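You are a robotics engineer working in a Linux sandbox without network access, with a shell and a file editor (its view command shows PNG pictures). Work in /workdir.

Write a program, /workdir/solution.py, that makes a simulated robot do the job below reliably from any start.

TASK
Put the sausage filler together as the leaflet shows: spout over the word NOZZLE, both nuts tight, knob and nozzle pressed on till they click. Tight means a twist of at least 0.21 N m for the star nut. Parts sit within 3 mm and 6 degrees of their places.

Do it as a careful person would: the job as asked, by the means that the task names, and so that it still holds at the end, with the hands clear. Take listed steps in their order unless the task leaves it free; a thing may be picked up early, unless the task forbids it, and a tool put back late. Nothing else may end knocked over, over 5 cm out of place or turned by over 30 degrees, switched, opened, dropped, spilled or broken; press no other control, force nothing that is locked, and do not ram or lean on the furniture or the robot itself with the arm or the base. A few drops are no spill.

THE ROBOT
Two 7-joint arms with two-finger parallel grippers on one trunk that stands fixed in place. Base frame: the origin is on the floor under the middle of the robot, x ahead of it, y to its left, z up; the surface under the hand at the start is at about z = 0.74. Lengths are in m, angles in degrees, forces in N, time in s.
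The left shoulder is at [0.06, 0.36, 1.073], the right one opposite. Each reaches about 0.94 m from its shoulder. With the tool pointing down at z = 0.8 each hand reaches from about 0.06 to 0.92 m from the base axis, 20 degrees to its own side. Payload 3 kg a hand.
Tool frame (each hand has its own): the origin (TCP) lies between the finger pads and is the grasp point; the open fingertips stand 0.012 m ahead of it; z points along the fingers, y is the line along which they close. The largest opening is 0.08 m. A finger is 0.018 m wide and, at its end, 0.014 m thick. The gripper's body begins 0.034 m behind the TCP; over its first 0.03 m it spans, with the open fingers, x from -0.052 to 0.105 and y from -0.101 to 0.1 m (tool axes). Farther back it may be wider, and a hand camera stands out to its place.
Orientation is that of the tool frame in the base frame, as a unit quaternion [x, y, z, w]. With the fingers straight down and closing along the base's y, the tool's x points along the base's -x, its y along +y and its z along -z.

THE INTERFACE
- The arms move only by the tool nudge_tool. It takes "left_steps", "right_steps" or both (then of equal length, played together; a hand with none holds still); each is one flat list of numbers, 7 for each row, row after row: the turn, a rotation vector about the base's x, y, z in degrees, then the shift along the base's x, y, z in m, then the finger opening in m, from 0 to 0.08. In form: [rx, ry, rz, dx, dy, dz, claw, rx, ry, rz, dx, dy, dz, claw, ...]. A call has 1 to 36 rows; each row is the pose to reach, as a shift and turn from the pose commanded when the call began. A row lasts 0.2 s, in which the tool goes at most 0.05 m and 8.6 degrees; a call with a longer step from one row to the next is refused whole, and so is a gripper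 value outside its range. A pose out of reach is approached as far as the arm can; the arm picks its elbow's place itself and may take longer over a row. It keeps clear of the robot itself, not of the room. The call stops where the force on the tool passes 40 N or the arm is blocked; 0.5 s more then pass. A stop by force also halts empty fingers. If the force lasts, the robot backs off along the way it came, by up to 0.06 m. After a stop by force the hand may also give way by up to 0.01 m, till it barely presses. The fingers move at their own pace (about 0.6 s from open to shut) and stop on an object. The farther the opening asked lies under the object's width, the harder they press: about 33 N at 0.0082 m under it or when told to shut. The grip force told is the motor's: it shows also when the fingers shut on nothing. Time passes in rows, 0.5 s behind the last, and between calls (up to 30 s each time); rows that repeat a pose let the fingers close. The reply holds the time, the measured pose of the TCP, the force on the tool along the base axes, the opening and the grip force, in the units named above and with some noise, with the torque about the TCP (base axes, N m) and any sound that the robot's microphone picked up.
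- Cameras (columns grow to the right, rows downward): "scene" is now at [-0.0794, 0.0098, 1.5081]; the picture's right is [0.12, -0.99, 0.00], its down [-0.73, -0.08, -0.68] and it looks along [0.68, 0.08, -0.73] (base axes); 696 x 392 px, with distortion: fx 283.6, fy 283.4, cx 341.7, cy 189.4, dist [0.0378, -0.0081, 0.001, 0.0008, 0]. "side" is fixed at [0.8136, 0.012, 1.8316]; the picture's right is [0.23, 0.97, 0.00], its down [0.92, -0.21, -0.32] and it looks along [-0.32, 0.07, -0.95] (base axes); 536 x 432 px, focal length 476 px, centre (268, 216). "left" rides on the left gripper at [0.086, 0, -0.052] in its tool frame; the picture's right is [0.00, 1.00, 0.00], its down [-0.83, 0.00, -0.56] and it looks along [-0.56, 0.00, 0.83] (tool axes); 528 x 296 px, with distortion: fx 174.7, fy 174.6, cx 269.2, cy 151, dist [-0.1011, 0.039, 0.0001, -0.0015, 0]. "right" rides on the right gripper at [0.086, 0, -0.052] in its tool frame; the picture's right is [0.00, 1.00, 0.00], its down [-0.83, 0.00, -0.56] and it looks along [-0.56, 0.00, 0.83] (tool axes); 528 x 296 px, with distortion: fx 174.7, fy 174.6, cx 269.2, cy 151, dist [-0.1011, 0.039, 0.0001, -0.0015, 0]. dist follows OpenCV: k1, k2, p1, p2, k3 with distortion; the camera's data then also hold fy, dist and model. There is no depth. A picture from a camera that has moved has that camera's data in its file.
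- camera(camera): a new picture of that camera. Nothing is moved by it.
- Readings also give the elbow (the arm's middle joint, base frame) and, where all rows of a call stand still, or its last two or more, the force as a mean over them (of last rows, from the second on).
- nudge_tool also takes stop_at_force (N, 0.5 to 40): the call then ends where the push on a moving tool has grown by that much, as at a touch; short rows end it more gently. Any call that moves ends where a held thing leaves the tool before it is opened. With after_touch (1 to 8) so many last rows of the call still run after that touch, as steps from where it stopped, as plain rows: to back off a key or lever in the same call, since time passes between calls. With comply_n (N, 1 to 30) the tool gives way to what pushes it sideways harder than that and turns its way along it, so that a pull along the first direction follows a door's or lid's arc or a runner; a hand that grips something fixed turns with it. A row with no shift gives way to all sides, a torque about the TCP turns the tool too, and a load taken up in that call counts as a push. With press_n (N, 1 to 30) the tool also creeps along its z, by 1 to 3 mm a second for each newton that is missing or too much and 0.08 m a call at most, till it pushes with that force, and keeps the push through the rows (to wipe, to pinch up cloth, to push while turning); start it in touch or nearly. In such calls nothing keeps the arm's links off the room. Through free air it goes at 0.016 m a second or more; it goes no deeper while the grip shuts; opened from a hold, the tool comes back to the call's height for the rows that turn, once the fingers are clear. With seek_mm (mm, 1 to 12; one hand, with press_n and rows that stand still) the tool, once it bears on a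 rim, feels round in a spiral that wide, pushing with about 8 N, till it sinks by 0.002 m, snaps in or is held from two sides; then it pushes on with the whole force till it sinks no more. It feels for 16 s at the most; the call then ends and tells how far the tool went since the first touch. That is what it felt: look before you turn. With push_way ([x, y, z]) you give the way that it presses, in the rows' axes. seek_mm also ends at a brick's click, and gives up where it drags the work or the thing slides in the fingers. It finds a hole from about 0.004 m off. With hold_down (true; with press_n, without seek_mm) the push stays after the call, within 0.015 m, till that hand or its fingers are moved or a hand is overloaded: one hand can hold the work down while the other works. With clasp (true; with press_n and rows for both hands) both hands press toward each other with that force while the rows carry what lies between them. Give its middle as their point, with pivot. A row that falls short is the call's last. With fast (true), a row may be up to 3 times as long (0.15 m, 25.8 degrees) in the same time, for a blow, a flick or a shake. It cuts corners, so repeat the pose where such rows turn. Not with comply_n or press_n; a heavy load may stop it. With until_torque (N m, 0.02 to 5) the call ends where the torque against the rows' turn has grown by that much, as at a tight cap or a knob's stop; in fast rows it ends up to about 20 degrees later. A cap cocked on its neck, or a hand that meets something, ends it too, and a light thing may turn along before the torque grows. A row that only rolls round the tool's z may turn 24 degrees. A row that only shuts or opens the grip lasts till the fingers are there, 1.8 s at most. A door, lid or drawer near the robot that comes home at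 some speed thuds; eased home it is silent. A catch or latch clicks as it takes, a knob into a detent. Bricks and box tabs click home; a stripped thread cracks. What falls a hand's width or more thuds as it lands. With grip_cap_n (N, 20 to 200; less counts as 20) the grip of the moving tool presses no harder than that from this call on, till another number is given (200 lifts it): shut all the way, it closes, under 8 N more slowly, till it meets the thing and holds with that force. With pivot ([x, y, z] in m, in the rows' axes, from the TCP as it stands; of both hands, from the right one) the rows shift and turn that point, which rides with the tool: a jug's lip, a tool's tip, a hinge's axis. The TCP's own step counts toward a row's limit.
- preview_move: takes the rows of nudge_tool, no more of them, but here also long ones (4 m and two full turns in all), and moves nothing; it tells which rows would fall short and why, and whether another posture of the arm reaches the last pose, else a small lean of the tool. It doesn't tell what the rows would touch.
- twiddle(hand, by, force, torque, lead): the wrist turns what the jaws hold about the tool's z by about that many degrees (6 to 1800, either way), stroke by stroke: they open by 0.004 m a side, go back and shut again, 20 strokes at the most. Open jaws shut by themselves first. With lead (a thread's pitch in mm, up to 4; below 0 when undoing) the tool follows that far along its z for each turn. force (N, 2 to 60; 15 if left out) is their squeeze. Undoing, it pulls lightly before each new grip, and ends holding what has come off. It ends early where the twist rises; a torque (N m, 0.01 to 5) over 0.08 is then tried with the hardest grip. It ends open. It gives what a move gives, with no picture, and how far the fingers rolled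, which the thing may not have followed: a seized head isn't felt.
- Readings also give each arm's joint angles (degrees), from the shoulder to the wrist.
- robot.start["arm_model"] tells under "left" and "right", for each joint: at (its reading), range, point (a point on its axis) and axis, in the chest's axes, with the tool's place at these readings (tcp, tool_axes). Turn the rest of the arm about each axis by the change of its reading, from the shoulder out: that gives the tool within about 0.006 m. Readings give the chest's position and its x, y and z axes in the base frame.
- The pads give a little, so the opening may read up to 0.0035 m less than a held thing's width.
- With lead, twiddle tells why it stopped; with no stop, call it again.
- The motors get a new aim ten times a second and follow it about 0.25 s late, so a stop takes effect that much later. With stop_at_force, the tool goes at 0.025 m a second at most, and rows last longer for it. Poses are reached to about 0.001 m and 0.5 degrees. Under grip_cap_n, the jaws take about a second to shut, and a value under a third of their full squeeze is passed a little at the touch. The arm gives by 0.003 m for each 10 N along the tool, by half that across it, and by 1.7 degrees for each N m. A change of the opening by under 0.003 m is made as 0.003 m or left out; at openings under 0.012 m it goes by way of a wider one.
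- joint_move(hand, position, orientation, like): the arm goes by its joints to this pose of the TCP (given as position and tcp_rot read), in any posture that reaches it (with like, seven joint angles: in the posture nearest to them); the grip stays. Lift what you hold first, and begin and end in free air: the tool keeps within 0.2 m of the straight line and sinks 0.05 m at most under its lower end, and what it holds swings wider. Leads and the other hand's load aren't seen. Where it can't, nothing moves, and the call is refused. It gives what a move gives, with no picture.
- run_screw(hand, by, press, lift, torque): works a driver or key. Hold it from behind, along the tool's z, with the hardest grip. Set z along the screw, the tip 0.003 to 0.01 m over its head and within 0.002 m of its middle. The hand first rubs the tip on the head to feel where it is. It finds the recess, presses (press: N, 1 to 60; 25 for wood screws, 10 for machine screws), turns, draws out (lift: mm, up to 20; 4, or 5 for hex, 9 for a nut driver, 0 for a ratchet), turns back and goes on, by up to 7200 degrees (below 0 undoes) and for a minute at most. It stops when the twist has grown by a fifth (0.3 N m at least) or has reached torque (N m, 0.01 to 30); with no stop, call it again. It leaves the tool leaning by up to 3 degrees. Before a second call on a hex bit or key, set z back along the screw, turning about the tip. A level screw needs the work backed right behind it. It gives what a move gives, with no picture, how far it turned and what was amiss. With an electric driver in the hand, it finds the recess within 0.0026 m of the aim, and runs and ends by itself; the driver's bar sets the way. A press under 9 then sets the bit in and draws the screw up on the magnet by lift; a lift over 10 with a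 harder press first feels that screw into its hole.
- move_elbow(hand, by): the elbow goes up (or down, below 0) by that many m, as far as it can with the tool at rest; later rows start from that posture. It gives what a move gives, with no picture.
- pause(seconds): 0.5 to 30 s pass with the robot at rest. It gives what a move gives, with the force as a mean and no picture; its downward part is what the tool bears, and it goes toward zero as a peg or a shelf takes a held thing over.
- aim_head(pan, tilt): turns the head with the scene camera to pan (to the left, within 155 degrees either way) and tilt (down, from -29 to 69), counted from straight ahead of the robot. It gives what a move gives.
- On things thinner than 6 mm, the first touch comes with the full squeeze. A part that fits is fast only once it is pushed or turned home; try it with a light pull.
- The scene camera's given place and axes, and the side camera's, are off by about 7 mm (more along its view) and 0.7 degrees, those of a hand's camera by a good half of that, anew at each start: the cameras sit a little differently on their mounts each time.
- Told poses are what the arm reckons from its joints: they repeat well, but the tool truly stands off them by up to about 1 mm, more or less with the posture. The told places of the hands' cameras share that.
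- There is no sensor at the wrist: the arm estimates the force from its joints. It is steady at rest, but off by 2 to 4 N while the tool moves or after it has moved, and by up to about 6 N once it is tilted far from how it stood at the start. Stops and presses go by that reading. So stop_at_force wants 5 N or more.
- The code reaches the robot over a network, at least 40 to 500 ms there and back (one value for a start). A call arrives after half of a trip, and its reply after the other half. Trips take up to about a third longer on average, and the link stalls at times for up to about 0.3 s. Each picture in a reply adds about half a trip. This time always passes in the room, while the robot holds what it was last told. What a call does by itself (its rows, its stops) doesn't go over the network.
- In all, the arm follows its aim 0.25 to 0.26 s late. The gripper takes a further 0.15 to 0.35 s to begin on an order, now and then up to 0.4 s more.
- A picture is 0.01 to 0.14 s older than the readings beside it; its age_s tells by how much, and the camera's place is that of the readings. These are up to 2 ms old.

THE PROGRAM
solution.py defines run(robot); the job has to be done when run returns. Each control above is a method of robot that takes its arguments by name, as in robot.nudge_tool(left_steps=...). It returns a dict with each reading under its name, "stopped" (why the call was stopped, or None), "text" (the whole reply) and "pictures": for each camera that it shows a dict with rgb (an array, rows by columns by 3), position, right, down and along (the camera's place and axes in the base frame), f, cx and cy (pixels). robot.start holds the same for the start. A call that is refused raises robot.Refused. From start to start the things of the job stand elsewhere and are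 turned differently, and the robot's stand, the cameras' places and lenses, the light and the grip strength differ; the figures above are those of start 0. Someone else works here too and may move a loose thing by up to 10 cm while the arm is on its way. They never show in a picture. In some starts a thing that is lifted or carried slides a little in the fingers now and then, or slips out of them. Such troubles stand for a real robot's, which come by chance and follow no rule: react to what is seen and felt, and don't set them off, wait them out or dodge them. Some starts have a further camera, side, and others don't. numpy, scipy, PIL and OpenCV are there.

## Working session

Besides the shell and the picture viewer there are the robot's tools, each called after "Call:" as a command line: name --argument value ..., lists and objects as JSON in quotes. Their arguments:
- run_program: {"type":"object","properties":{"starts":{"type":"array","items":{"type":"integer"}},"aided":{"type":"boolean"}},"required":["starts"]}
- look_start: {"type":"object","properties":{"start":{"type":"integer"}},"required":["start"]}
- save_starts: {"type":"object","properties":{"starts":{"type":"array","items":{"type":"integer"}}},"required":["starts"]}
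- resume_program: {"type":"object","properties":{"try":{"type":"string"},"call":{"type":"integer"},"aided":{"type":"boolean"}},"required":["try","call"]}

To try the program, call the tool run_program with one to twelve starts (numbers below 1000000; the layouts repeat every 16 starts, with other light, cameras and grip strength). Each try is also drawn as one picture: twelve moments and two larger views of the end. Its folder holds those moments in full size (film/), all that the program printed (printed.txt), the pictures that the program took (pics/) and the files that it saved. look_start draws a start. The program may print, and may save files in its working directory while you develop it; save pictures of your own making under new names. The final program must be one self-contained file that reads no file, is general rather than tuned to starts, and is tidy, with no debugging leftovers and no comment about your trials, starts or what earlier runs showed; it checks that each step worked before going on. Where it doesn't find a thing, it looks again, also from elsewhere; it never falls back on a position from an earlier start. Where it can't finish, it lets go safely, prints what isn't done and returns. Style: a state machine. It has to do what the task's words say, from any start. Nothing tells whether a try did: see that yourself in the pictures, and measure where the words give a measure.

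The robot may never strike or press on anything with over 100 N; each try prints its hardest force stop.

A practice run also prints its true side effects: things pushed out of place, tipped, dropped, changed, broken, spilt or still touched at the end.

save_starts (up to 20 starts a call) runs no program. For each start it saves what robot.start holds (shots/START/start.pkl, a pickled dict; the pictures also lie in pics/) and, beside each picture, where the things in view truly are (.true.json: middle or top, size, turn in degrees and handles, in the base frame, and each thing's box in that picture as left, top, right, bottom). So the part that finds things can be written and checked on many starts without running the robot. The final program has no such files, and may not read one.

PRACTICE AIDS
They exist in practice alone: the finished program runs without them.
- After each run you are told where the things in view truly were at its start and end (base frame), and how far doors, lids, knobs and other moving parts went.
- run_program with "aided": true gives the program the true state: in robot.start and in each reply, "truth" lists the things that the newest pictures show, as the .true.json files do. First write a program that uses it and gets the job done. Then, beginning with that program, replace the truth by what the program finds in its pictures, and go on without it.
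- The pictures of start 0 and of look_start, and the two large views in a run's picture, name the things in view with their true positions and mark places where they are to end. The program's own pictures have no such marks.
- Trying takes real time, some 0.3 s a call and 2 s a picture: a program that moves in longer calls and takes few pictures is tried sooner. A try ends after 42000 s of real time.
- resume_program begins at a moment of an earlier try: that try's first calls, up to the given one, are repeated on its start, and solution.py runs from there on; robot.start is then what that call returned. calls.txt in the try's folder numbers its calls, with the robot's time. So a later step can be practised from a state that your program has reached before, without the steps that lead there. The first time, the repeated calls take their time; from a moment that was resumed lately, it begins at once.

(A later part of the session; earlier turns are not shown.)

```bash
cd /workdir; cat src/45_plan.py
```

```text
# ---------------------------------------------------------------- steps and grips

# A part's seat on its base. Along its way in, counted back from the seat: where it is clear of everything,
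# where it enters and where the hand lets go; and the push (N) that seats it.
Step = namedtuple("Step", "name kind base seat clear mouth short push")
STEPS = [
    Step("outlet head", "head", "stand", at_mm(0, 0, 16), 12 * MM, 4 * MM, 0, 8),
    Step("sealing ring", "ring", "head", at_mm(0, 0, 33.5), 14 * MM, 14 * MM, 12.5 * MM, 0),
    Step("barrel", "barrel", "head", at_mm(0, 0, 38.5), 9 * MM, 9 * MM, 0, 14),
    Step("plunger", "plunger", "barrel", at_mm(0, 0, 0), 105 * MM, 105 * MM, 0, 28),
    Step("cross bar", "bar", "stand", at_mm(0, 0, 159.5), 62 * MM, 29 * MM, 0, 0),
    Step("guide bush", "bush", "plunger", at_mm(0, 0, 107), 60 * MM, 60 * MM, 0, 22),
    Step("right star nut", "nut", "stand", at_mm(0, -ROD_Y, 171.5), 17 * MM, 17 * MM, 7.3 * MM, 0),
    Step("left star nut", "nut", "stand", at_mm(0, ROD_Y, 171.5), 17 * MM, 17 * MM, 7.3 * MM, 0),
    Step("knob", "knob", "plunger", at_mm(0, 0, 154.3), 13 * MM, 13 * MM, 0, 28),
    Step("nozzle", "nozzle", "head", at_mm(-40, 0, 18.5, turn(EY, -90)), 16 * MM, 16 * MM, 0, 28),
]

# In mm: the height on the part's axis that the pads take, how far the TCP stays behind it,
# how far it lies aside along the closing line, and the part's width there.
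Grip = namedtuple("Grip", "height back aside width")
GRIPS = {"head": Grip(43, 5, 32.5, 5), "ring": Grip(5, 9.5, 26.5, 7), "barrel": Grip(95, 3, 0, 60),
         "plunger": Grip(158, 2, 0, 10), "bar": Grip(8, 7, 0, 36), "bush": Grip(18, 9, 0, 28), "nut": Grip(15, 8, 0, 31),
         "knob": Grip(20.5, 2, 0, 43), "nozzle": Grip(19, 4, 0, 26)}
RIGHTING_GRIPS = {"head": [Grip(40, 0, 0, 69)], "plunger": [Grip(42, 0, 0, 10)], "bush": [Grip(15, 0, 0, 28)],
                  "nozzle": [GRIPS["nozzle"], Grip(44, 0, 0, 18), Grip(58, 0, 0, 15)]}
# In mm: the height on the part at which the fingertips can press it home, and their opening for that.
BEARINGS = {"head": (47, 52), "ring": (5, 25), "barrel": (105, 44), "plunger": (167, 0), "bar": (12, 0), "bush": (20, 14),
            "nut": (22, 0), "knob": (30, 0), "nozzle": (85, 0)}
BAR_OFF_CENTRE = 35.0
PLAY = 19 * MM
HOVER = 0.06
AMPLE = 4 * MM
NEVER = math.inf

Grasp = namedtuple("Grasp", "pose width cost")
Plan = namedtuple("Plan", "cost arm grasp direct room")


def grasp_of(grip, spin, lean=0.0, along=0.0):
    """A grasp, with the tool's pose in the part's frame."""
    tool = spun(np.eye(4), spin) @ at_mm(along, grip.aside, grip.height, attitude(0, lean)) @ at_mm(0, 0, -grip.back)
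    return Grasp(tool, grip.width * MM, 0.0)


def fitting_grasps(part):
    """The grasps with which the part can go straight into its seat."""
    grip = GRIPS[part.kind]
    if part.kind == "nozzle":
        return [grasp_of(grip, heading(part.pose[2, :3]), lean) for lean in (62, 65, 68)] if part.tilt > 60 else []
    if part.tilt > 25:
        return []
    if part.kind == "bar":
        return [grasp_of(grip, spin, lean, BAR_OFF_CENTRE)._replace(cost=lean / 5) for spin in (90, -90) for lean in (0, 10)]
    spins = range(-90, 270, 36) if part.kind == "nut" else range(0, 360, 15)
    return [grasp_of(grip, spin, lean) for lean in ((0, 15, -15) if part.kind == "plunger" else (0,)) for spin in spins]


def relay_grasps(part):
    """The grasps with which the part can be stood up or laid down elsewhere."""
    if part.tilt < 25:
        grip = GRIPS[part.kind]._replace(height=78, width=14) if part.kind == "nozzle" else GRIPS[part.kind]
        if part.kind == "bar":
            return [grasp_of(grip, spin, 0, along) for spin in (90, -90) for along in (-25, 0, 25)]
        spins = range(-90, 270, 36) if part.kind == "nut" else range(0, 360, 15)
        return [grasp_of(grip, spin, lean) for spin in spins for lean in ((0,) if grip.aside else (0, 20, -20))]
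    grasps, up = [], part.pose[2, :3]
    for grip, back, spin, lean in itertools.product(RIGHTING_GRIPS.get(part.kind, [GRIPS[part.kind]]), (2, 5, 8), (0, 180),
                                                    (-15, 0, 15, 25, 31, 38, 45, 52)):
        grasp = grasp_of(grip._replace(back=back), heading(up) + spin, (lean - part.tilt) if spin else (part.tilt - lean))
        for skew in (0, -20, 20, -35, 35, -45, 45) if part.kind == "nozzle" and lean < 20 else (0,):
            grasps.append(Grasp(turned(grasp.pose, turn(up, skew), EZ * grip.height * MM),
                                grasp.width + abs(skew) * 0.4 * MM, back / 6 + abs(skew) / 10 + (grip.width < 20)))
    return grasps


def held_by(grasp):
    """The part's pose in the tool's frame once the pads have turned it square to them."""
    held = inverse(grasp.pose)
    return turned(held, swing(held[:3, 2], held[:3, 2] * (1, 0, 1)), np.zeros(3))


def aligned(kind, seat, held, rotation):
    """The tool's pose that has the held part at its seat, as near to the rotation as the part's symmetry allows."""
    m = seat[:3, :3].T @ rotation @ held[:3, :3]
    spin = math.degrees(math.atan2(m[1, 0] - m[0, 1], m[0, 0] + m[1, 1]))
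    if kind in ("head", "bar"):
        spin -= wrap(spin, PERIOD[kind])
    return spun(seat, spin) @ inverse(held)


def load_box(part, held):
    return held @ pose(part.shape.middle), (part.shape.high - part.shape.low) / 2


class Planner:
    """Chooses arms, grips and ways for handling one part, clear of everything else in the scene."""

    def __init__(self, scene, arms, part=None, busy=()):
        self.scene, self.arms, self.part = scene, arms, part
        rests = [thing for thing in scene.fixtures if part and thing.kind == f"{part.kind} rests"]
        self.cloud = np.vstack([scene.cloud(part, *rests), *(wires(arm.boxes(arm.pose, arm.opening)) for arm in busy)])
        self.known = {}

    def room(self, boxes):
        """How far the boxes stay from the things, and from the board and the table."""
        edges = wires(boxes)
        near = np.all((self.cloud > edges.min(0) - 0.05) & (self.cloud < edges.max(0) + 0.05), 1)
        return min(gap(self.cloud[near], boxes), gap(edges, self.scene.walls)), gap(edges, self.scene.floors)

    def strain(self, arm, tool, opening, lift=HOVER):
        """The cost of coming down to this pose: low with room and reach to spare, NEVER without."""
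        key = (arm.side, opening, lift, (np.round(tool, 4) + 0.0).tobytes())
            self.known[key] = NEVER
            slack = min(arm.slack(tool), arm.slack(raised(tool, lift)))
            if slack > 0:
                room, floor = self.room(arm.boxes(tool, opening))
                if min(room, floor) > 0.5 * MM:
                    room = min(room, self.room(arm.boxes(raised(tool, 0.03), opening))[0])
                if min(room, floor) > 0.5 * MM:
                    self.known[key] = (20 * MM / min(room + 2 * MM, 20 * MM) + 3 * MM / min(floor + MM, 4 * MM)
                                       + max(0.04 - slack, 0) / 0.015 + arm.awkwardness(tool))

    def pick_cost(self, arm, grasp):
        if gap(self.part.shape.cloud, placed(grasp.pose, HAND_BOXES)) < 2 * MM:
            return NEVER
        tool = self.part.pose @ grasp.pose
        failures = sum(hand is arm and np.linalg.norm(rotvec(tool[:3, :3] @ tried.T)) < 0.3 for hand, tried in self.part.failed)
        return (grasp.cost + angle(tool[:3, 2], -EZ) / 15 + 2 * failures
                + self.strain(arm, tool, min(grasp.width + PLAY, OPEN)))

    def seating(self, arm, step, held):
        """The cost and the tool's pose for bringing the part, held like this, into its seat."""
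        if step.kind == "nut" and angle(held[:3, 2], -EZ) > 5:
            return NEVER, None
        seat = self.scene.seat(step)
        seat = shifted(seat, seat[:3, 2] * step.short)
        yaws = [0] if step.kind == "nozzle" else range(0, 360, 15)
        tools = [aligned(step.kind, seat, held, self.scene.stand.pose[:3, :3] @ attitude(yaw)) for yaw in yaws]
        opening = GRIPS[step.kind].width * MM + PLAY * 0.6
        return min(((self.strain(arm, tool, opening, step.clear + 0.04), tool) for tool in tools), key=lambda found: found[0])

    def spots(self):
        """Places on the board that both arms reach and that have free room round them, the best first."""
        points = apply(self.scene.board, lattice((0.12, 0.02), (0.36, 0.02), (0, 1)))
        room = cKDTree(self.cloud[:, :2]).query(points[:, :2])[0]
        reach = [min(arm.slack(pose(point + EZ * 0.1, DOWN)) for arm in self.arms) for point in points]
        worth = (np.minimum(room, 0.08) + np.minimum(self.scene.within_board(points), 0.06) + np.clip(reach, -0.02, 0.03)
                 - 0.03 * np.linalg.norm(points - self.part.middle, axis=1))
        chosen = []
        for k in np.argsort(-worth):
            if room[k] > self.part.shape.high[0] + 0.015 and all(flat(points[k] - other) > 0.08 for other in chosen):
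                chosen.append(points[k])
        return chosen[:3]

    def put_down(self, arm, held, width, spots):
        """The cost and the tool's pose for setting the held part on the board: upright, or else lying toward the robot."""
        part, best = self.part, (NEVER, None)
        axis, lying = DOWN @ held[:3, 2], float(np.clip(part.tilt, 60, 95))
        for tilt, extra in [(95, 0)] if part.kind == "nozzle" else [(0, 0), (lying, 12)]:
            wanted = turn(EZ, heading(axis)) @ turn(EY, tilt) @ EZ
            full = angle(axis, wanted)
            for lean, (rank, spot), yaw in itertools.product(
                    sorted({min(full, most) for most in (62, 52, 45, 38, 31, 25)}, reverse=True), enumerate(spots), range(0, 360, 30)):
                if full - lean > (0.1 if part.shape.high[2] > 0.1 else 16):
                    continue
                rotation = turn(EZ, yaw) @ (turn(np.cross(axis, wanted), lean) @ DOWN if lean > 0.1 else DOWN)
                cost = extra + (full - lean) / 4 + lean / 20 + rank / 2 + (angle(rotation @ held[:3, 2], -EX) / 15 if tilt else 0)
                if cost + 1.7 < best[0]:
                    points = apply(pose(rotation=rotation) @ held, part.shape.cloud)
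                    tool = pose(spot - np.r_[(points.min(0) + points.max(0))[:2] / 2, points[:, 2].min()], rotation)
                    if self.room([load_box(part, tool @ held)])[0] > 8 * MM:
                        cost += self.strain(arm, tool, min(width + PLAY, OPEN))
                        best = min(best, (cost, tool), key=lambda found: found[0])
        return best

    def plan(self, step, direct):
        """The cheapest way to take the part up, either to fit it or to set it down better; None where there is none."""
        best = None
        spots = [] if direct else self.spots()
        grasps = fitting_grasps(self.part) if direct else relay_grasps(self.part)
        picks = [(self.pick_cost(arm, grasp), arm, grasp) for arm in self.arms for grasp in grasps]
        for cost, arm, grasp in sorted(picks, key=lambda pick: pick[0]):
            if cost + 2 >= (best.cost if best else NEVER):
                break
            held = held_by(grasp)
            cost += (self.seating(arm, step, held) if direct else self.put_down(arm, held, grasp.width, spots))[0]
            if cost < (best.cost if best else NEVER):
                room = self.room(arm.boxes(self.part.pose @ grasp.pose, min(grasp.width + PLAY, OPEN)))[0]
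                best = Plan(cost, arm, grasp, direct, room)
        return best

    def presses(self):
        """Arms and poses with which the shut fingertips can bear on the thick end of the lying part."""
        part, grip = self.part, GRIPS[self.part.kind]
        top = apply(part.pose, EZ * (grip.height - 6) * MM) + EZ * grip.width * MM / 2
        found = []
        for arm, side, skew, lean, roll in itertools.product(self.arms, (90, -90), (0, 15, -15), range(-30, 31, 10), (0, 15, -15, 28, -28)):
            rotation = attitude(heading(part.pose[:3, 2]) + side + skew, lean) @ turn(EX, roll)
            tool = pose(top, rotation) @ at_mm(0, 0, -FINGERTIP / MM)
            found.append((self.strain(arm, tool, 0.0) + abs(skew) / 12 + abs(lean) / 7 + abs(roll) / 9, arm, tool))
        return [press for press in sorted(found, key=lambda press: press[0])[:12] if press[0] < NEVER]

    def drag(self):
        """The arm, its pose and the shift that draw a part lying too near a wall to where it can be gripped, or None."""
        part, best = self.part, (NEVER, None)
        body, things = apply(part.pose, part.shape.cloud), cKDTree(self.cloud)
        grasps = [grasp_of(GRIPS[part.kind], heading(part.pose[2, :3]) + spin, lean)
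                  for spin, lean in ((0, part.tilt), (180, -part.tilt))]

        def free(shift):
            points = body + shift
            return min(gap(points, self.scene.walls), things.query(points)[0].min(), gap(points + EZ * 6 * MM, self.scene.floors))

        least = min(free(np.zeros(3)), 3 * MM) - MM
        for (cost, arm, tool), end, aside in itertools.product(self.presses(), (0, 180), range(-35, 36, 5)):
            way = level(heading(part.pose[:3, 2]) + end + aside)
            for length in np.arange(0.02, 0.3, 0.02):
                total = cost + abs(aside) / 6 + length / 0.04
                if total >= best[0] or free(way * length) < least or self.strain(arm, shifted(tool, way * length), 0.0) == NEVER:
                    break
                if any(self.strain(hand, shifted(part.pose, way * (length - 0.015)) @ grasp.pose, grasp.width + PLAY) < 6
                       for hand in self.arms for grasp in grasps):
                    best = (total, (arm, tool, way * length))
        return best[1]

    def bearing(self, step):
        """The arm, its pose and its opening for pressing the part home with the fingertips."""
        height, opening = BEARINGS[step.kind]
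        place = self.part.pose
        if step.kind == "nozzle":
            tools = [pose(apply(place, EZ * (height + 9) * MM), attitude(heading(place[:3, 2]) + yaw)) for yaw in (0, 180)]
        else:
            aside = BAR_OFF_CENTRE * (step.kind == "bar")
            tools = [place @ at_mm(0, side * aside, height + FINGERTIP / MM, attitude(yaw))
                     for side in (1, -1) for yaw in range(0, 360, 15)]
        cost, arm, tool = min(((self.strain(arm, tool, opening * MM), arm, tool) for arm in self.arms for tool in tools),
                              key=lambda found: found[0])
        return (arm, tool, opening * MM) if cost < NEVER else None

    def viewpoints(self, point):
        """Up to three arms and poses with a free view of the point, from different sides."""
        found, chosen, others = [], [], self.scene.others(self.part)
        for arm, distance, tilt, yaw in itertools.product(self.arms, (0.2, 0.26, 0.33), (5, 30), range(0, 360, 30)):
            tool = looking_at(point, attitude(yaw, tilt), distance)
            if arm.slack(tool) > 0.015:
                found.append((distance * 20 + arm.awkwardness(tool), arm, tool))
        for _, arm, tool in sorted(found, key=lambda view: view[0]):
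            eye = apply(tool, CAMERA[:3, 3])
            if len(chosen) < 3 and all(hand is arm and angle(eye - point, other - point) > 25 for hand, _, other in chosen):
                if in_sight(point[None], eye, others)[0] and min(self.room(arm.boxes(tool, OPEN))) > 0.03:
                    chosen.append((arm, tool, eye))
        return [(arm, tool) for arm, tool, _ in chosen]

    def route(self, arm, goal, load=()):
        """Waypoints to the goal: up, across as low as there is room, and down. None where there is no such way."""
        start, best = arm.pose, (8 * MM, None)
        low = max(start[2, 3], goal[2, 3])
        if flat(goal[:3, 3] - start[:3, 3]) > 0.06:
            sag = max([FINGERTIP, *(start[2, 3] - wires(placed(start, load))[:, 2] if load else [])])
            low = max(low, self.scene.loose_top(self.part) + sag + 0.015)
        for height in np.arange(low, max(low, 1.2) + 0.01, 0.015):
            over = [raised(t, height - t[2, 3]) for t in (start, goal)]
            room = 0.05
            for tool in over[:1] + arm.line(*over, 0.03, 12):
                if room > best[0]:
                    room = min(room, *self.room(arm.boxes(tool, max(arm.claw, arm.opening)) + placed(tool, load)))
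                    room = room if arm.slack(tool) > min(arm.slack(start), 0) - 2 * MM else 0.0
            if room > best[0]:
                best = (room, over + [goal])
            if room > 0.025:
                break
        return best[1]
```

```bash
cd /workdir; cat src/50_worker.py devlog.py
```

```text
# ---------------------------------------------------------------- moving and looking

BOARD_TOP = 0.752
SEEN = 0.16
TOUCH = 7.0
# For the left hand, mirrored for the right: the spot looked at (from the stand), yaw, tilt, distance and opening.
SURVEY_VIEWS = [((-0.04, 0.34), 0, 20, 0.33, 0.08), ((0.02, 0.36), 45, 15, 0.33, 0.05), ((-0.08, 0.28), -70, 15, 0.33, 0.02),
                ((0.02, 0.08), -50, 20, 0.33, 0.065), ((-0.12, 0.08), 0, 25, 0.31, 0.035), ((0.0, 0.12), 0, 0, 0.37, 0.08)]


class Setback(Exception):
    """Something went other than planned, so that the hands have to come clear and look again."""


class Load:
    """A part in a hand: its pose in the tool's frame and the opening at which it is held."""

    def __init__(self, arm, part, held):
        self.arm, self.part, self.held, self.width = arm, part, held, arm.opening
        self.best = 1.0
        part.held = True

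    @property
    def pose(self):
        return self.arm.pose @ self.held

    @property
    def lost(self):
        return self.arm.opening < 0.4 * self.width


class Worker:
    """Moves the arms through the scene and keeps the scene up to date from what they see."""

    def __init__(self, robot):
        self.rig = Rig(robot)
        self.arms = self.rig.arms
        self.scene = self.load = None

    # ------------------------------------------------------------ moving

    def other(self, arm):
        return self.arms[arm is self.arms[0]]

    def mind_load(self):
        if self.load and self.load.lost:
            self.load.part.pose = self.load.pose
            raise Setback(f"the {self.load.part.kind} slipped out of the fingers")

    def go(self, arm, *targets, within=3 * MM, **options):
        """Moves through free air."""
        stopped = arm.move(*targets, **options)
        self.mind_load()
        if not stopped and np.linalg.norm(arm.position - targets[-1][:3, 3]) > within:
            stopped = arm.move(targets[-1], **options)
            self.mind_load()
        if stopped or np.linalg.norm(arm.position - targets[-1][:3, 3]) > 8 * MM:
            raise Setback(f"the {arm.side} hand didn't get there: {stopped or 'out of reach'}")

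    def edge_to(self, arm, target):
        """Moves exactly to the target among things, slowly enough to stop at a touch."""
        self.go(arm, target, within=0.3 * MM, step=5 * MM, spin=3, stop_at_force=10)

    def feel(self, arm, target, force=TOUCH, step=1.5 * MM):
        """Creeps toward the target; tells whether something stopped the hand."""
        stopped = arm.move(target, step=step, spin=2, stop_at_force=force)
        self.mind_load()
        return bool(stopped)

    def travel(self, arm, goal, claw=None, busy=()):
        """Goes to the goal over everything in the scene, with the other arm out of the way unless it is busy."""
        if not busy:
            self.park(self.other(arm))
        self.cross(arm, goal, claw, busy)

    def cross(self, arm, goal, claw=None, busy=()):
        load = self.load if self.load and self.load.arm is arm else None
        arm.claw = arm.claw if claw is None else claw
        if self.scene is None:
            route = [raised(arm.pose, max(1.05 - arm.position[2], 0)), goal]
        else:
            planner = Planner(self.scene, self.arms, load and load.part, busy)
            route = planner.route(arm, goal, [load_box(load.part, load.held)] if load else [])
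        if route is None:
            raise Setback(f"the {arm.side} hand has no free way")
        self.go(arm, *route)

    def park(self, arm, busy=()):
        aside = pose([0.35, 0.5 * arm.sign, 1.1], attitude())
        if np.linalg.norm(arm.position - aside[:3, 3]) > 0.02:
            self.cross(arm, aside, busy=busy)

    def let_go(self, way=EZ):
        """Opens the hand and draws it back along the way."""
        arm, part = self.load.arm, self.load.part
        opening = self.load.width + PLAY * 0.7
        if not self.load.lost:
            part.pose = self.load.pose
        part.held, self.load = False, None
        arm.grip(opening)
        if self.feel(arm, shifted(arm.pose, way * 0.045), 12, 5 * MM):
            raise Setback(f"the {arm.side} hand caught on something")

    # ------------------------------------------------------------ looking over the whole place

    def glimpse_stand(self):
        """Roughly where the stand is, by the head's camera."""
        views = [View(self.rig.readings["pictures"][camera]) for camera in ("scene", "left", "right")]
        for arm in self.arms:
            self.park(arm)
        for pan in (0, 25, -25):
            self.rig.call("aim_head", pan=pan, tilt=48)
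            views.append(View(self.rig.call("camera", camera="scene")["pictures"]["scene"]))
            score, stand = rough_stand(views, BOARD_TOP)
            if score > 0.3:
                return stand
        raise Setback("the stand is nowhere to be seen")

    def sweep(self, stand):
        """Views of the whole board, a group for each arm."""
        groups = []
        for arm in self.arms:
            groups.append([])
            self.park(self.other(arm))
            for (x, y), yaw, tilt, distance, opening in SURVEY_VIEWS:
                tool = looking_at(stand[:3, 3] + [x, y * arm.sign, 0.022], attitude(yaw * arm.sign, tilt), distance)
                if self.scene is None:
                    self.go(arm, tool, claw=opening)
                else:
                    self.cross(arm, raised(tool, 0.03), OPEN)
                groups[-1].append(arm.look())
        return groups

    def calibrate(self, groups):
        """Learns how the hands' cameras sit and what they make of grey; gives the stand's pose."""
        mounts = [rough_mount(views[:3]) for views in groups]
        for mount, views in zip(mounts, groups):
            for view in views:
                view.remount(mount)
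        near = [view for views in groups for view in views[3:5]]
        stand = rough_stand(near, BOARD_TOP)[1]
        stand = search(SHAPES["stand"], [spun(stand, yaw) for yaw in range(-4, 5, 2)], near,
                       lattice((6 * MM, 2 * MM), (6 * MM, 2 * MM), (12 * MM, 3 * MM)))[0]
        mounts, stand = calibrate(groups, mounts, stand)
        if agreement(SHAPES["stand"], stand, near) < SURE:
            raise Setback("the stand doesn't show clearly")
        band = lattice((0.085, 0.005), (0.12, 0.005), (0, 1))
        band = apply(stand, band[np.max(np.abs(band[:, :2]) - SHAPES["stand"].high[:2], 1) > 0.01])
        for arm, mount in zip(self.arms, mounts):
            arm.mount = mount
        self.balance(groups, band)
        return facing_the_word(near, stand)

    def balance(self, groups, points):
        """Takes the colour at these points of the board for each camera's grey."""
        for arm, views in zip(self.arms, groups):
            arm.grey = views[0].grey + np.median(np.vstack([view.tones(points[view.sees(points)]) for view in views]), 0)
            for view in views:
                view.grey = arm.grey.astype(np.float32)

    def take_stock(self, groups, stand):
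        """Builds the scene from the survey's views."""
        views = groups[0] + groups[1]
        board = find_board(views, stand)
        board = spun(board, 180) if board[0, 0] < 0 else board
        self.balance(groups, apply(board, lattice((0.14, 0.02), (0.4, 0.02), (0, 1))))
        scene = Scene(board, find_leaflet(groups[0][3:] + groups[1][3:], board), stand)
        mosaic = Mosaic(views, *scene.bounds)
        for kind in [*list(LOOKS)[1:], "nut"]:
            place, score = find(kind, mosaic, scene, scene.others())
            thing = Thing(kind, scene.grounded(kind, place) if score > SEEN else None)
            thing.sure = score > SURE and thing.tilt < 25
            if kind == "holder":
                scene.fixtures += [thing] * bool(score > SEEN)
            else:
                scene.loose.append(thing)
            if f"{kind} rests" in SHAPES and thing.pose is not None and place[2, 3] > scene.board_top + 4 * MM:
                axes = place if kind == "bar" else board
                scene.fixtures.append(Thing(f"{kind} rests", pose([*place[:2, 3], scene.board_top], axes[:3, :3])))
        return scene

    # ------------------------------------------------------------ looking at one thing

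    def views_of(self, point, part=None):
        views = []
        for arm, tool in Planner(self.scene, self.arms, part).viewpoints(point):
            self.travel(arm, tool, OPEN)
            views.append(arm.look())
        return views

    def look_closely(self, part):
        """Looks for a loose part round where it was last seen; tells whether it showed."""
        if part.pose is None:
            return False
        centre = np.r_[part.middle[:2], self.scene.board_top + 0.01]
        for _ in range(2):
            views, others = self.views_of(centre, part), self.scene.others(part)
            if not views:
                return False
            found = [settle(part.kind, part.pose, views, others)] * bool(self.scene.rests(part))
            if not (found and found[0][1] > SURE):
                found.append(find(part.kind, Mosaic(views, centre - 0.16, centre + 0.16), self.scene, others))
            place, score = max(found, key=lambda candidate: candidate[1])
            if score < SEEN:
                return False
            part.pose = self.scene.grounded(part.kind, place)
            if flat(part.middle - centre) < 0.04:
                break
            centre[:2] = part.middle[:2]
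        part.pose = robot_side_up(part)
        part.sure = score > 1.5 * SEEN
        return part.sure

    def look_everywhere(self, part, mistaken):
        """Takes the likeliest place on the whole board for the part's, other than the mistaken ones."""
        groups = self.sweep(self.scene.stand.pose)
        views = groups[0] + groups[1]
        self.track_stand(views)
        part.pose = find(part.kind, Mosaic(views, *self.scene.bounds), self.scene,
                         self.scene.others(part) + [(part.shape, place) for place in mistaken])[0]

    def follow(self, part, views):
        """Refines a loose part's place; tells whether the newest view still shows it there."""
        others = self.scene.others(part)
        prior = leeway([3 * MM, 3 * MM, 0.02 * MM], [0.02, 0.02, 5]) if part.tilt < 1 else leeway([3 * MM, 3 * MM, 0.7 * MM], 4)
        place = fit(part.shape, part.pose, views, prior, others)
        nearby = search(part.shape, [part.pose], views[-1:], lattice((0.02, 0.001), (0.02, 0.001), (0, 1)), others)[0]
        score, rival = (merit(part.kind, t, views[-1:], others) for t in (place, fit(part.shape, nearby, views[-1:], prior, others)))
        part.sure = score > max(SEEN, 0.8 * rival) and (part.kind != "head" or abs(spout_turn(place, views, others)) < 15)
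        if part.sure:
            part.pose = place
        return part.sure

    def notice_changes(self, view, part):
        """Doubts the other loose parts that this view should show clearly and doesn't."""
        for thing in self.scene.loose:
            if thing is not part and thing.sure and flat(thing.middle - part.middle) < 0.25:
                others = self.scene.others(thing)
                if view.sees(apply(thing.pose, thing.shape.cloud), others).mean() > 0.8:
                    place = fit(thing.shape, thing.pose, [view], leeway([2 * MM, 2 * MM, MM], [0.1, 0.1, 3]), others, most=120)
                    thing.sure = merit(thing.kind, place, [view], others) > 0.6 * SEEN

    def track_stand(self, views):
        """Refines the place of the stand with all that is on it; tells whether the views show it there."""
        scene = self.scene
        filler = Assembly([(thing.shape, thing.pose) for thing in scene.fitted])
        others = scene.others(*scene.fitted)
        prior = leeway([3 * MM, 3 * MM, 0.5 * MM], [0.02, 0.02, 2])
        place = fit(filler, scene.stand.pose, views, prior, others)
        if agreement(filler, place, views, others) < 0.4:
            guess = search(filler, [spun(scene.stand.pose, yaw) for yaw in range(-12, 13, 3)], views,
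                           lattice((0.024, 0.002), (0.024, 0.002), (0, 1)), others, 50)[0]
            place = max(place, fit(filler, guess, views, prior, others), key=lambda t: agreement(filler, t, views, others))
        scene.stand.sure = agreement(filler, place, views, others) > 0.3
        if scene.stand.sure:
            scene.move_stand(place)
        return scene.stand.sure

    def refind_stand(self):
        """Looks for the stand afresh, taking it to be turned by less than a right angle."""
        scene = self.scene
        groups = self.sweep(scene.stand.pose)
        near = groups[0][3:] + groups[1][3:]
        score, place = rough_stand(near, scene.board_top)
        if score > 0.1:
            scene.move_stand(max(place, spun(place, 180), key=lambda t: t[:3, 0] @ scene.stand.pose[:3, 0]))
        return self.track_stand(near)

    def see_load(self, view):
        """Refines how the held part sits in the hand, where it may have slid or turned between the pads."""
        load, axes = self.load, view.tool[:3, :3]
        shape, others = load.part.shape, self.scene.others(load.part)
        expected = view.tool @ load.held
        pads = inverse(load.held)[:3, 3]

        def fitted(guess, degrees):
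            place = fit(shape, guess, [view], leeway([2 * MM, MM, MM], degrees, axes), others, pivot=pads)
            return agreement(shape, place, [view], others), place

        score, place = fitted(expected, [0.5, 1, 3])
        if score < 0.9 * load.best:
            guesses = [turned(expected, turn(axes[:, 1], tilt), view.tool[:3, 3]) for tilt in range(-30, 31, 3)]
            shifts = lattice((9 * MM, MM), (0, 1), (12 * MM, MM)) @ axes.T
            slid = max((fitted(guess, [1, 3, 3]) for guess in search(shape, guesses, [view], shifts, others)[:4]),
                       key=lambda found: found[0])
            if slid[0] > 1.1 * score:
                score, place = slid
        load.best = max(load.best, score) if load.best < 1 else score
        load.held, load.part.pose, view.carried = inverse(view.tool) @ place, place, [(shape, place)]
        return score

# ---- development logging
import pickle, traceback, time as _time, sys as _sys
np.set_printoptions(precision=4, suppress=True, linewidth=170)
LOG=[]; LOGF=open('log.txt','w'); JOB=[None]
def note(*a):
    print(*a,file=LOGF); LOGF.flush()
def mm(v): return np.round(np.asarray(v)*1e3,1)
def show(p): return 'None' if p is None else f"{mm(p[:3,3])} ax{np.round(p[:3,2],3)} yaw{heading(p[:3,0]):.1f}"
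_call=Rig.call
def _logged(self,tool,**kw):
    r=_call(self,tool,**kw)
    self.n=getattr(self,'n',0)+1
    if r.get('truth'): self.truth=r['truth']
    side='left' if ('left_steps' in kw or kw.get('hand')=='left' or kw.get('camera')=='left') else 'right'
    if tool=='camera':
        c=kw['camera']; arm=getattr(self,c,None); j=JOB[0]
        things=[(t.kind,None if t.pose is None else t.pose.copy(),w) for w,g in (('fix',j.scene.fixtures),('fit',j.scene.fitted),('loose',j.scene.loose)) for t in g] if j and j.scene else []
        if LOG: LOG[-1].setdefault('after',things)
        LOG.append(dict(n=self.n,side=c,pic=r['pictures'][c],tool=arm and arm.pose,opening=arm and arm.opening,mount=arm and arm.mount,grey=arm and arm.grey,truth=r.get('truth'),things=things,held=j and j.load and (j.load.part.kind,j.load.held.copy())))
        note(f'#{self.n} camera {c} [{len(LOG)-1}]')
    else:
        std=('time','left_','right_','chest','head pan','left joints','right joints','truth')
        extra=' | '.join(l for l in r['text'].split('\n') if not l.startswith(std+('stops so far',))).replace('; the commanded pose now lies on the row\'s line, as far along as the tool got','').replace('the force on the tool changed by as much as was asked','TOUCH')
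        o=' '.join(f'{k}={np.round(v,2)}' for k,v in kw.items() if not k.endswith('steps') and k not in('hand','push_way'))
        note(f"#{self.n} t{r.get('time'):.0f} {tool[:3]} {side[0]} {o or ''} p{mm(r.get(side+'_position'))} F{r.get(side+'_contact_force')} w{r.get(side+'_width')} {extra[:300]}")
    return r
Rig.call=_logged
NAMES={'head':'outlet head','ring':'sealing ring','barrel':'filler barrel','plunger':'plunger','bar':'cross bar','bush':'guide bush','nut':'star nut','knob':'plunger knob','nozzle':'filling nozzle','stand':'filler stand'}
def terr(j,t):
    T=[x for x in getattr(j.rig,'truth',[]) if x['name']==NAMES.get(t.kind)]
    if not T or t.pose is None: return ''
    x=min(T,key=lambda x:np.linalg.norm(np.array(x['centre'])-t.middle)); return f"err{np.round((t.middle-x['centre'])*1e3)} tilt{t.tilt:.0f}/{x['tilt']}"
def _wrap(cls,name,after):
    f=getattr(cls,name)
    def g(self,*a,**k):
        r=f(self,*a,**k); after(self,r,*a); return r
    setattr(cls,name,g)
def _state(name):
    f=getattr(Job,name)
    def g(self):
        if name not in ('plan',): note(f'== {name.upper()} step{self.done} {self.part.kind if self.part else ""}'+(f' {self.choice.arm.side} direct={self.choice.direct} cost{self.choice.cost:.1f} room{self.choice.room*1e3:.0f} lean{angle((self.part.pose@self.choice.grasp.pose)[:3,2],-EZ):.0f} w{self.choice.grasp.width*1e3:.0f}' if name=='pick' else ''))
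        if name=='plan':
            SNAP[self.rig.n]=snap(self)
            note(f'== PLAN step{self.done} after call {self.rig.n}')
        try: return f(self)
        except (Setback,self.rig.robot.Refused) as e: note('!! SETBACK',e); raise
    setattr(Job,name,g)
SNAP={}
def snap(j):
    s=j.scene; return dict(done=j.done,board=s.board,arms=[(a.mount,a.grey,a.offset,a.claw) for a in j.arms],things=[(t.kind,None if t.pose is None else t.pose.copy(),w,t.sure) for w,g in (('fix',s.fixtures),('fit',s.fitted),('loose',s.loose)) for t in g])
for _s in State:
    if _s is not State.END: _state(_s.name.lower())
SCORES=[]
def _spy(name):
    f=globals()[name]
    def g(*a,**k):
        r=f(*a,**k); SCORES.append((name[0],r)); return r
    globals()[name]=g
_spy('merit'); _spy('agreement')
def last(c): return next((round(float(v),2) for n,v in SCORES[::-1] if n==c),None)
_wrap(Worker,'follow',lambda j,r,p,v: note('  follow',p.kind,last('m'),show(p.pose),terr(j,p)))
_wrap(Worker,'look_closely',lambda j,r,p: note('  closely',p.kind,r,last('m'),show(p.pose),terr(j,p)))
_wrap(Worker,'see_load',lambda j,r,v: note(f'  load {r:.2f}',show(j.load.held),terr(j,j.load.part)))
_wrap(Worker,'track_stand',lambda j,r,v: note('  stand',r,last('a'),show(j.scene.stand.pose),terr(j,j.scene.stand)))
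_wrap(Worker,'notice_changes',lambda j,r,v,p: [note('  doubt',t.kind,terr(j,t)) for t in j.scene.loose if not t.sure])
_wrap(Worker,'take_stock',lambda j,r,*a: [note('  stock',t.kind,t.sure,show(t.pose)) for t in r.fitted+r.fixtures+r.loose])
_wrap(Job,'see_seat',lambda j,r,v: note('  base',show(j.scene.base(j.step).pose)))
_wrap(Job,'way_left',lambda j,r,p: note(f'  left {r*1e3:.1f}',mm((inverse(j.scene.seat(j.step))@p)[:2,3])))
_wrap(Job,'check',lambda j,r: note('  check',r.name,last('m'),show(j.part.pose),terr(j,j.part)))
RESUME=None
def run(robot):
    j=JOB[0]=Job(robot); j.rig.n=0
    if RESUME:
        R=RESUME; g={w:[] for w in('fix','fit','loose')}
        for k,p,w,s in R['things']: t=Thing(k,None if p is None else np.array(p)); t.sure=s; g[w].append(t)
        sc=Scene(np.array(R['board']),g['fix'][0].pose,g['fit'][0].pose); sc.fixtures,sc.fitted,sc.loose,sc.stand=g['fix'],g['fit'],g['loose'],g['fit'][0]
        for a,(m,gr,o,c) in zip(j.arms,R['arms']): a.mount,a.grey,a.offset,a.claw=np.array(m),np.array(gr),np.array(o),c
        j.done=R['done']
        def sv(): j.scene=sc; return State.PLAN
        j.survey=sv
    try: j.run()
    except Exception: note(traceback.format_exc()); print(traceback.format_exc()[-600:])
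    finally: pickle.dump(LOG,open('log.pkl','wb')); pickle.dump(SNAP,open('snap.pkl','wb'))
```

```bash
cd /workdir; sed -n 1,270p src/60_job.py
```

```text
# ---------------------------------------------------------------- the job

HOME = 2 * MM
PITCH = 1.25
NUT_TORQUE = 0.3
BRACE = 24.0
MOST_ROUNDS = 30


class State(Enum):
    SURVEY = auto()
    PLAN = auto()
    SEARCH = auto()
    DRAG = auto()
    PICK = auto()
    SET_DOWN = auto()
    AIM = auto()
    INSERT = auto()
    CHECK = auto()
    PRESS = auto()
    SCREW = auto()
    RECOVER = auto()
    REVIEW = auto()
    GIVE_UP = auto()
    END = auto()


class Job(Worker):
    """The state machine. Each state is the method of its name and returns the next state."""

    def __init__(self, robot):
        super().__init__(robot)
        self.done = 0
        self.part = self.choice = self.drag_plan = self.helper = self.rotation = self.base_on_stand = None
        self.offered = False
        self.clicks = 0
        self.counts = Counter()

    def run(self):
        state = State.SURVEY
        while state is not State.END:
            try:
                state = getattr(self, state.name.lower())()
            except (Setback, self.rig.robot.Refused) as trouble:
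                print(f"{state.name.lower()}: {trouble}")
                state = State.END if state is State.GIVE_UP else State.RECOVER

    @property
    def step(self):
        return STEPS[min(self.done, len(STEPS) - 1)]

    def tally(self, *what):
        """Counts one more of these within the present step, and tells how many there have been."""
        self.counts[(self.done, *what)] += 1
        return self.counts[(self.done, *what)]

    # ------------------------------------------------------------ finding and choosing

    def survey(self):
        groups = self.sweep(self.glimpse_stand())
        self.scene = self.take_stock(groups, self.calibrate(groups))
        return State.PLAN

    def plan(self):
        if self.done == len(STEPS):
            return State.REVIEW
        if self.tally("rounds") > MOST_ROUNDS:
            return State.GIVE_UP
        scene, self.offered = self.scene, False
        parts = self.parts_in_order()
        for thing in [scene.stand, *parts]:
            if not thing.sure and (thing in (scene.stand, parts[0]) or self.tally("doubts", id(thing)) <= 2):
                self.part = thing
                return State.SEARCH
        if self.done == 0:
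            for k, part in list(enumerate(parts))[1:]:
                if part.sure and self.counts[0, "settled", k] < 2:
                    self.tally("settled", k)
                    later = self.best_plan(scene.after(STEPS[:k], parts[:k]), STEPS[k], part)
                    state = None if later and later.room >= AMPLE else self.make_room(STEPS[k], part, later)
                    if state:
                        return state
                    self.tally("settled", k)
        self.part, self.choice = parts[0], self.best_plan(scene, self.step, parts[0])
        if self.choice:
            return State.PICK
        return self.make_room(self.step, parts[0]) or self.clear_away(parts[0]) or State.GIVE_UP

    def parts_in_order(self):
        """The loose parts, one for each step that is still to come."""
        left = sorted(self.scene.loose, key=lambda thing: 9.0 if thing.pose is None else thing.pose[1, 3])
        parts = []
        for step in STEPS[self.done:]:
            parts.append(next(thing for thing in left if thing.kind == step.kind and thing not in parts))
        return parts

    def best_plan(self, scene, step, part):
        """Straight into the seat where there is room for that, else by way of a better place on the board."""
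        planner = Planner(scene, self.arms, part)
        direct = planner.plan(step, True)
        if direct and (direct.room >= AMPLE or self.counts[self.done, "moved", id(part)] >= 2):
            return direct
        return max(filter(None, (direct, planner.plan(step, False))), key=lambda plan: min(plan.room, AMPLE), default=None)

    def make_room(self, step, part, later=None):
        """The state that brings an awkward part to a better place now, or None."""
        planner = Planner(self.scene, self.arms, part)
        relay = planner.plan(step, False)
        if relay and relay.room > (later.room + MM if later else 0):
            self.part, self.choice = part, relay
            return State.PICK
        self.drag_plan = None if later or part.kind != "nozzle" else planner.drag()
        if self.drag_plan:
            self.part = part
            return State.DRAG
        return None

    def clear_away(self, part):
        """The state that moves the part's nearest neighbour out of the way, or None."""
        near = [thing for thing in self.scene.loose if thing is not part and thing.sure and flat(thing.middle - part.middle) < 0.14]
        for thing in sorted(near, key=lambda thing: flat(thing.middle - part.middle)):
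            self.part, self.choice = thing, Planner(self.scene, self.arms, thing).plan(None, False)
            if self.choice:
                return State.PICK
        return None

    def search(self):
        part, mistaken = self.part, []
        if part is self.scene.stand:
            return State.PLAN if self.refind_stand() or self.tally("lost stand") < 3 else State.GIVE_UP
        if self.look_closely(part):
            return State.PLAN
        for _ in range(2):
            self.look_everywhere(part, mistaken)
            if self.look_closely(part):
                return State.PLAN
            mistaken += [part.pose] * (part.pose is not None)
        part.pose = None
        return State.PLAN if self.tally("lost", id(part)) < 3 else State.GIVE_UP

    # ------------------------------------------------------------ handling loose parts

    def come_over(self, arm, grasp, opening):
        """Brings the hand to just over its pose on the part, looking on the way; False if things have changed."""
        part, views = self.part, []
        for height in (None, HOVER, 0.025):
            tool = part.pose @ grasp
            if height is None:
                self.travel(arm, raised(tool, max(self.scene.loose_top() + 0.03 - tool[2, 3], 0.1)), opening)
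            else:
                self.go(arm, raised(tool, height), step=0.02)
            views.append(arm.look())
            if height is None:
                doubts = sum(not thing.sure for thing in self.scene.loose)
                self.notice_changes(views[0], part)
                if sum(not thing.sure for thing in self.scene.loose) > doubts and self.tally("changes") <= 2:
                    return False
            if not self.follow(part, views[-2:]):
                return False
        return True

    def drag(self):
        arm, tool, shift = self.drag_plan
        part = self.part
        grasp = inverse(part.pose) @ tool
        if not self.come_over(arm, grasp, 0.0):
            return State.PLAN
        part.sure = False
        if self.feel(arm, raised(part.pose @ grasp, -8 * MM)):
            start = arm.pose
            arm.play(arm.path([shifted(start, shift)], 6 * MM), press_n=6.0, push_way=[0.0, 0.0, -1.0])
            part.pose = shifted(part.pose, (arm.position - start[:3, 3]) * (1, 1, 0))
        self.go(arm, raised(arm.pose, HOVER), step=0.015)
        self.counts[self.done, "settled", len(STEPS) - 1] = 0
        return State.PLAN

    def pick(self):
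        arm, grasp, part = self.choice.arm, self.choice.grasp, self.part
        part.failed.append((arm, (part.pose @ grasp.pose)[:3, :3]))
        if not self.come_over(arm, grasp.pose, min(grasp.width + PLAY, OPEN)):
            part.failed.pop()
            return State.PLAN
        tool = part.pose @ grasp.pose
        self.edge_to(arm, raised(tool, 0.025))
        if self.feel(arm, tool, step=2.5 * MM):
            if arm.position[2] > tool[2, 3] + 2 * MM:
                raise Setback(f"the fingers met something on their way to the {part.kind}")
            self.go(arm, raised(arm.pose, MM))
        arm.grip(0.0)
        if not 0.6 * GRIPS[part.kind].width * MM < arm.opening + 9 * MM * (part.kind == "nozzle") or arm.opening > grasp.width + 6 * MM:
            raise Setback(f"the fingers didn't shut on the {part.kind}")
        self.load = Load(arm, part, held_by(grasp._replace(pose=inverse(part.pose) @ arm.pose)))
        self.go(arm, raised(arm.pose, 0.04), step=0.01)
        if self.see_load(arm.look()) < SEEN:
            raise Setback(f"the {part.kind} doesn't show in the hand")
        part.failed.pop()
        return State.AIM if self.choice.direct else State.SET_DOWN

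    def set_down(self):
        load, arm = self.load, self.load.arm
        planner = Planner(self.scene, self.arms, load.part)
        self.tally("moved", id(load.part))
        for height in (HOVER, 0.012):
            tool = planner.put_down(arm, load.held, load.width, planner.spots())[1]
            if tool is None:
                raise Setback(f"there is no place for the {load.part.kind}")
            self.travel(arm, raised(tool, height)) if height == HOVER else self.go(arm, raised(tool, height), step=0.015)
            self.see_load(arm.look())
        self.feel(arm, raised(tool, -8 * MM), 6)
        self.go(arm, raised(arm.pose, 0.7 * MM))
        load.part.sure = False
        self.let_go()
        return State.PLAN

    # ------------------------------------------------------------ fitting

    def tool_for(self, out):
        """The tool's pose that has the held part this far out of its seat."""
        seat = self.scene.seat(self.step)
        return aligned(self.step.kind, shifted(seat, seat[:3, 2] * out), self.load.held, self.rotation)

    def way_left(self, place):
        """How far a part at this place still has to go in."""
        return (inverse(self.scene.seat(self.step)) @ place)[2, 3]

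    def see_seat(self, views):
        """Refines the held part from the newest view, and its seat from all the views since the stand last moved."""
        scene = self.scene
        self.see_load(views[-1])
        before, base = scene.stand.pose, scene.base(self.step)
        base.pose = before @ self.base_on_stand
        shown = self.track_stand(views[-1:])
        if len(views) == 1 and not shown:
            raise Setback("the stand isn't where it was")
        if shown and flat(scene.stand.pose[:3, 3] - before[:3, 3]) > 4 * MM:
            del views[:-1]
        self.track_stand(views)
        scene.stand.sure = True
        if base is not scene.stand:
            base.pose = fit(base.shape, base.pose, views, leeway([0.3 * MM, 0.3 * MM, 0.05 * MM], [0.05, 0.05, 1.5]),
                            scene.others(base), (2, 1.5, 1.2))

    def aim(self):
        step, load, arm = self.step, self.load, self.load.arm
        tool = Planner(self.scene, self.arms, load.part).seating(arm, step, load.held)[1]
        if tool is None or self.tally("aims") % 4 == 0:
            return State.SET_DOWN
        self.rotation = tool[:3, :3]
        self.base_on_stand = inverse(self.scene.stand.pose) @ self.scene.base(step).pose
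        over = self.tool_for(step.clear + 0.015)
        if step.kind == "nozzle":
            watch = raised(over, 0.05)
        else:
            rise = max(self.scene.board_top + 0.215 - (over @ load.held)[2, 3], 0)
            aside = over[:3, 1] * np.sign(over[:3, 1] @ (arm.position - over[:3, 3]))
            watch = shifted(over, aside * 0.05 + EZ * rise)
        if not self.helper:
            self.travel(arm, watch)
        views = [arm.look()]
        self.see_seat(views)
        if step.kind == "nozzle":
            self.brace()
            self.edge_to(arm, watch)
            views.append(arm.look())
            self.see_seat(views)
        else:
            self.go(arm, raised(self.tool_for(step.clear + 0.015), rise), step=0.025)
        for out in dict.fromkeys((step.clear + 0.01, step.clear + 4 * MM)):
            self.edge_to(arm, self.tool_for(out))
            views.append(arm.look())
```

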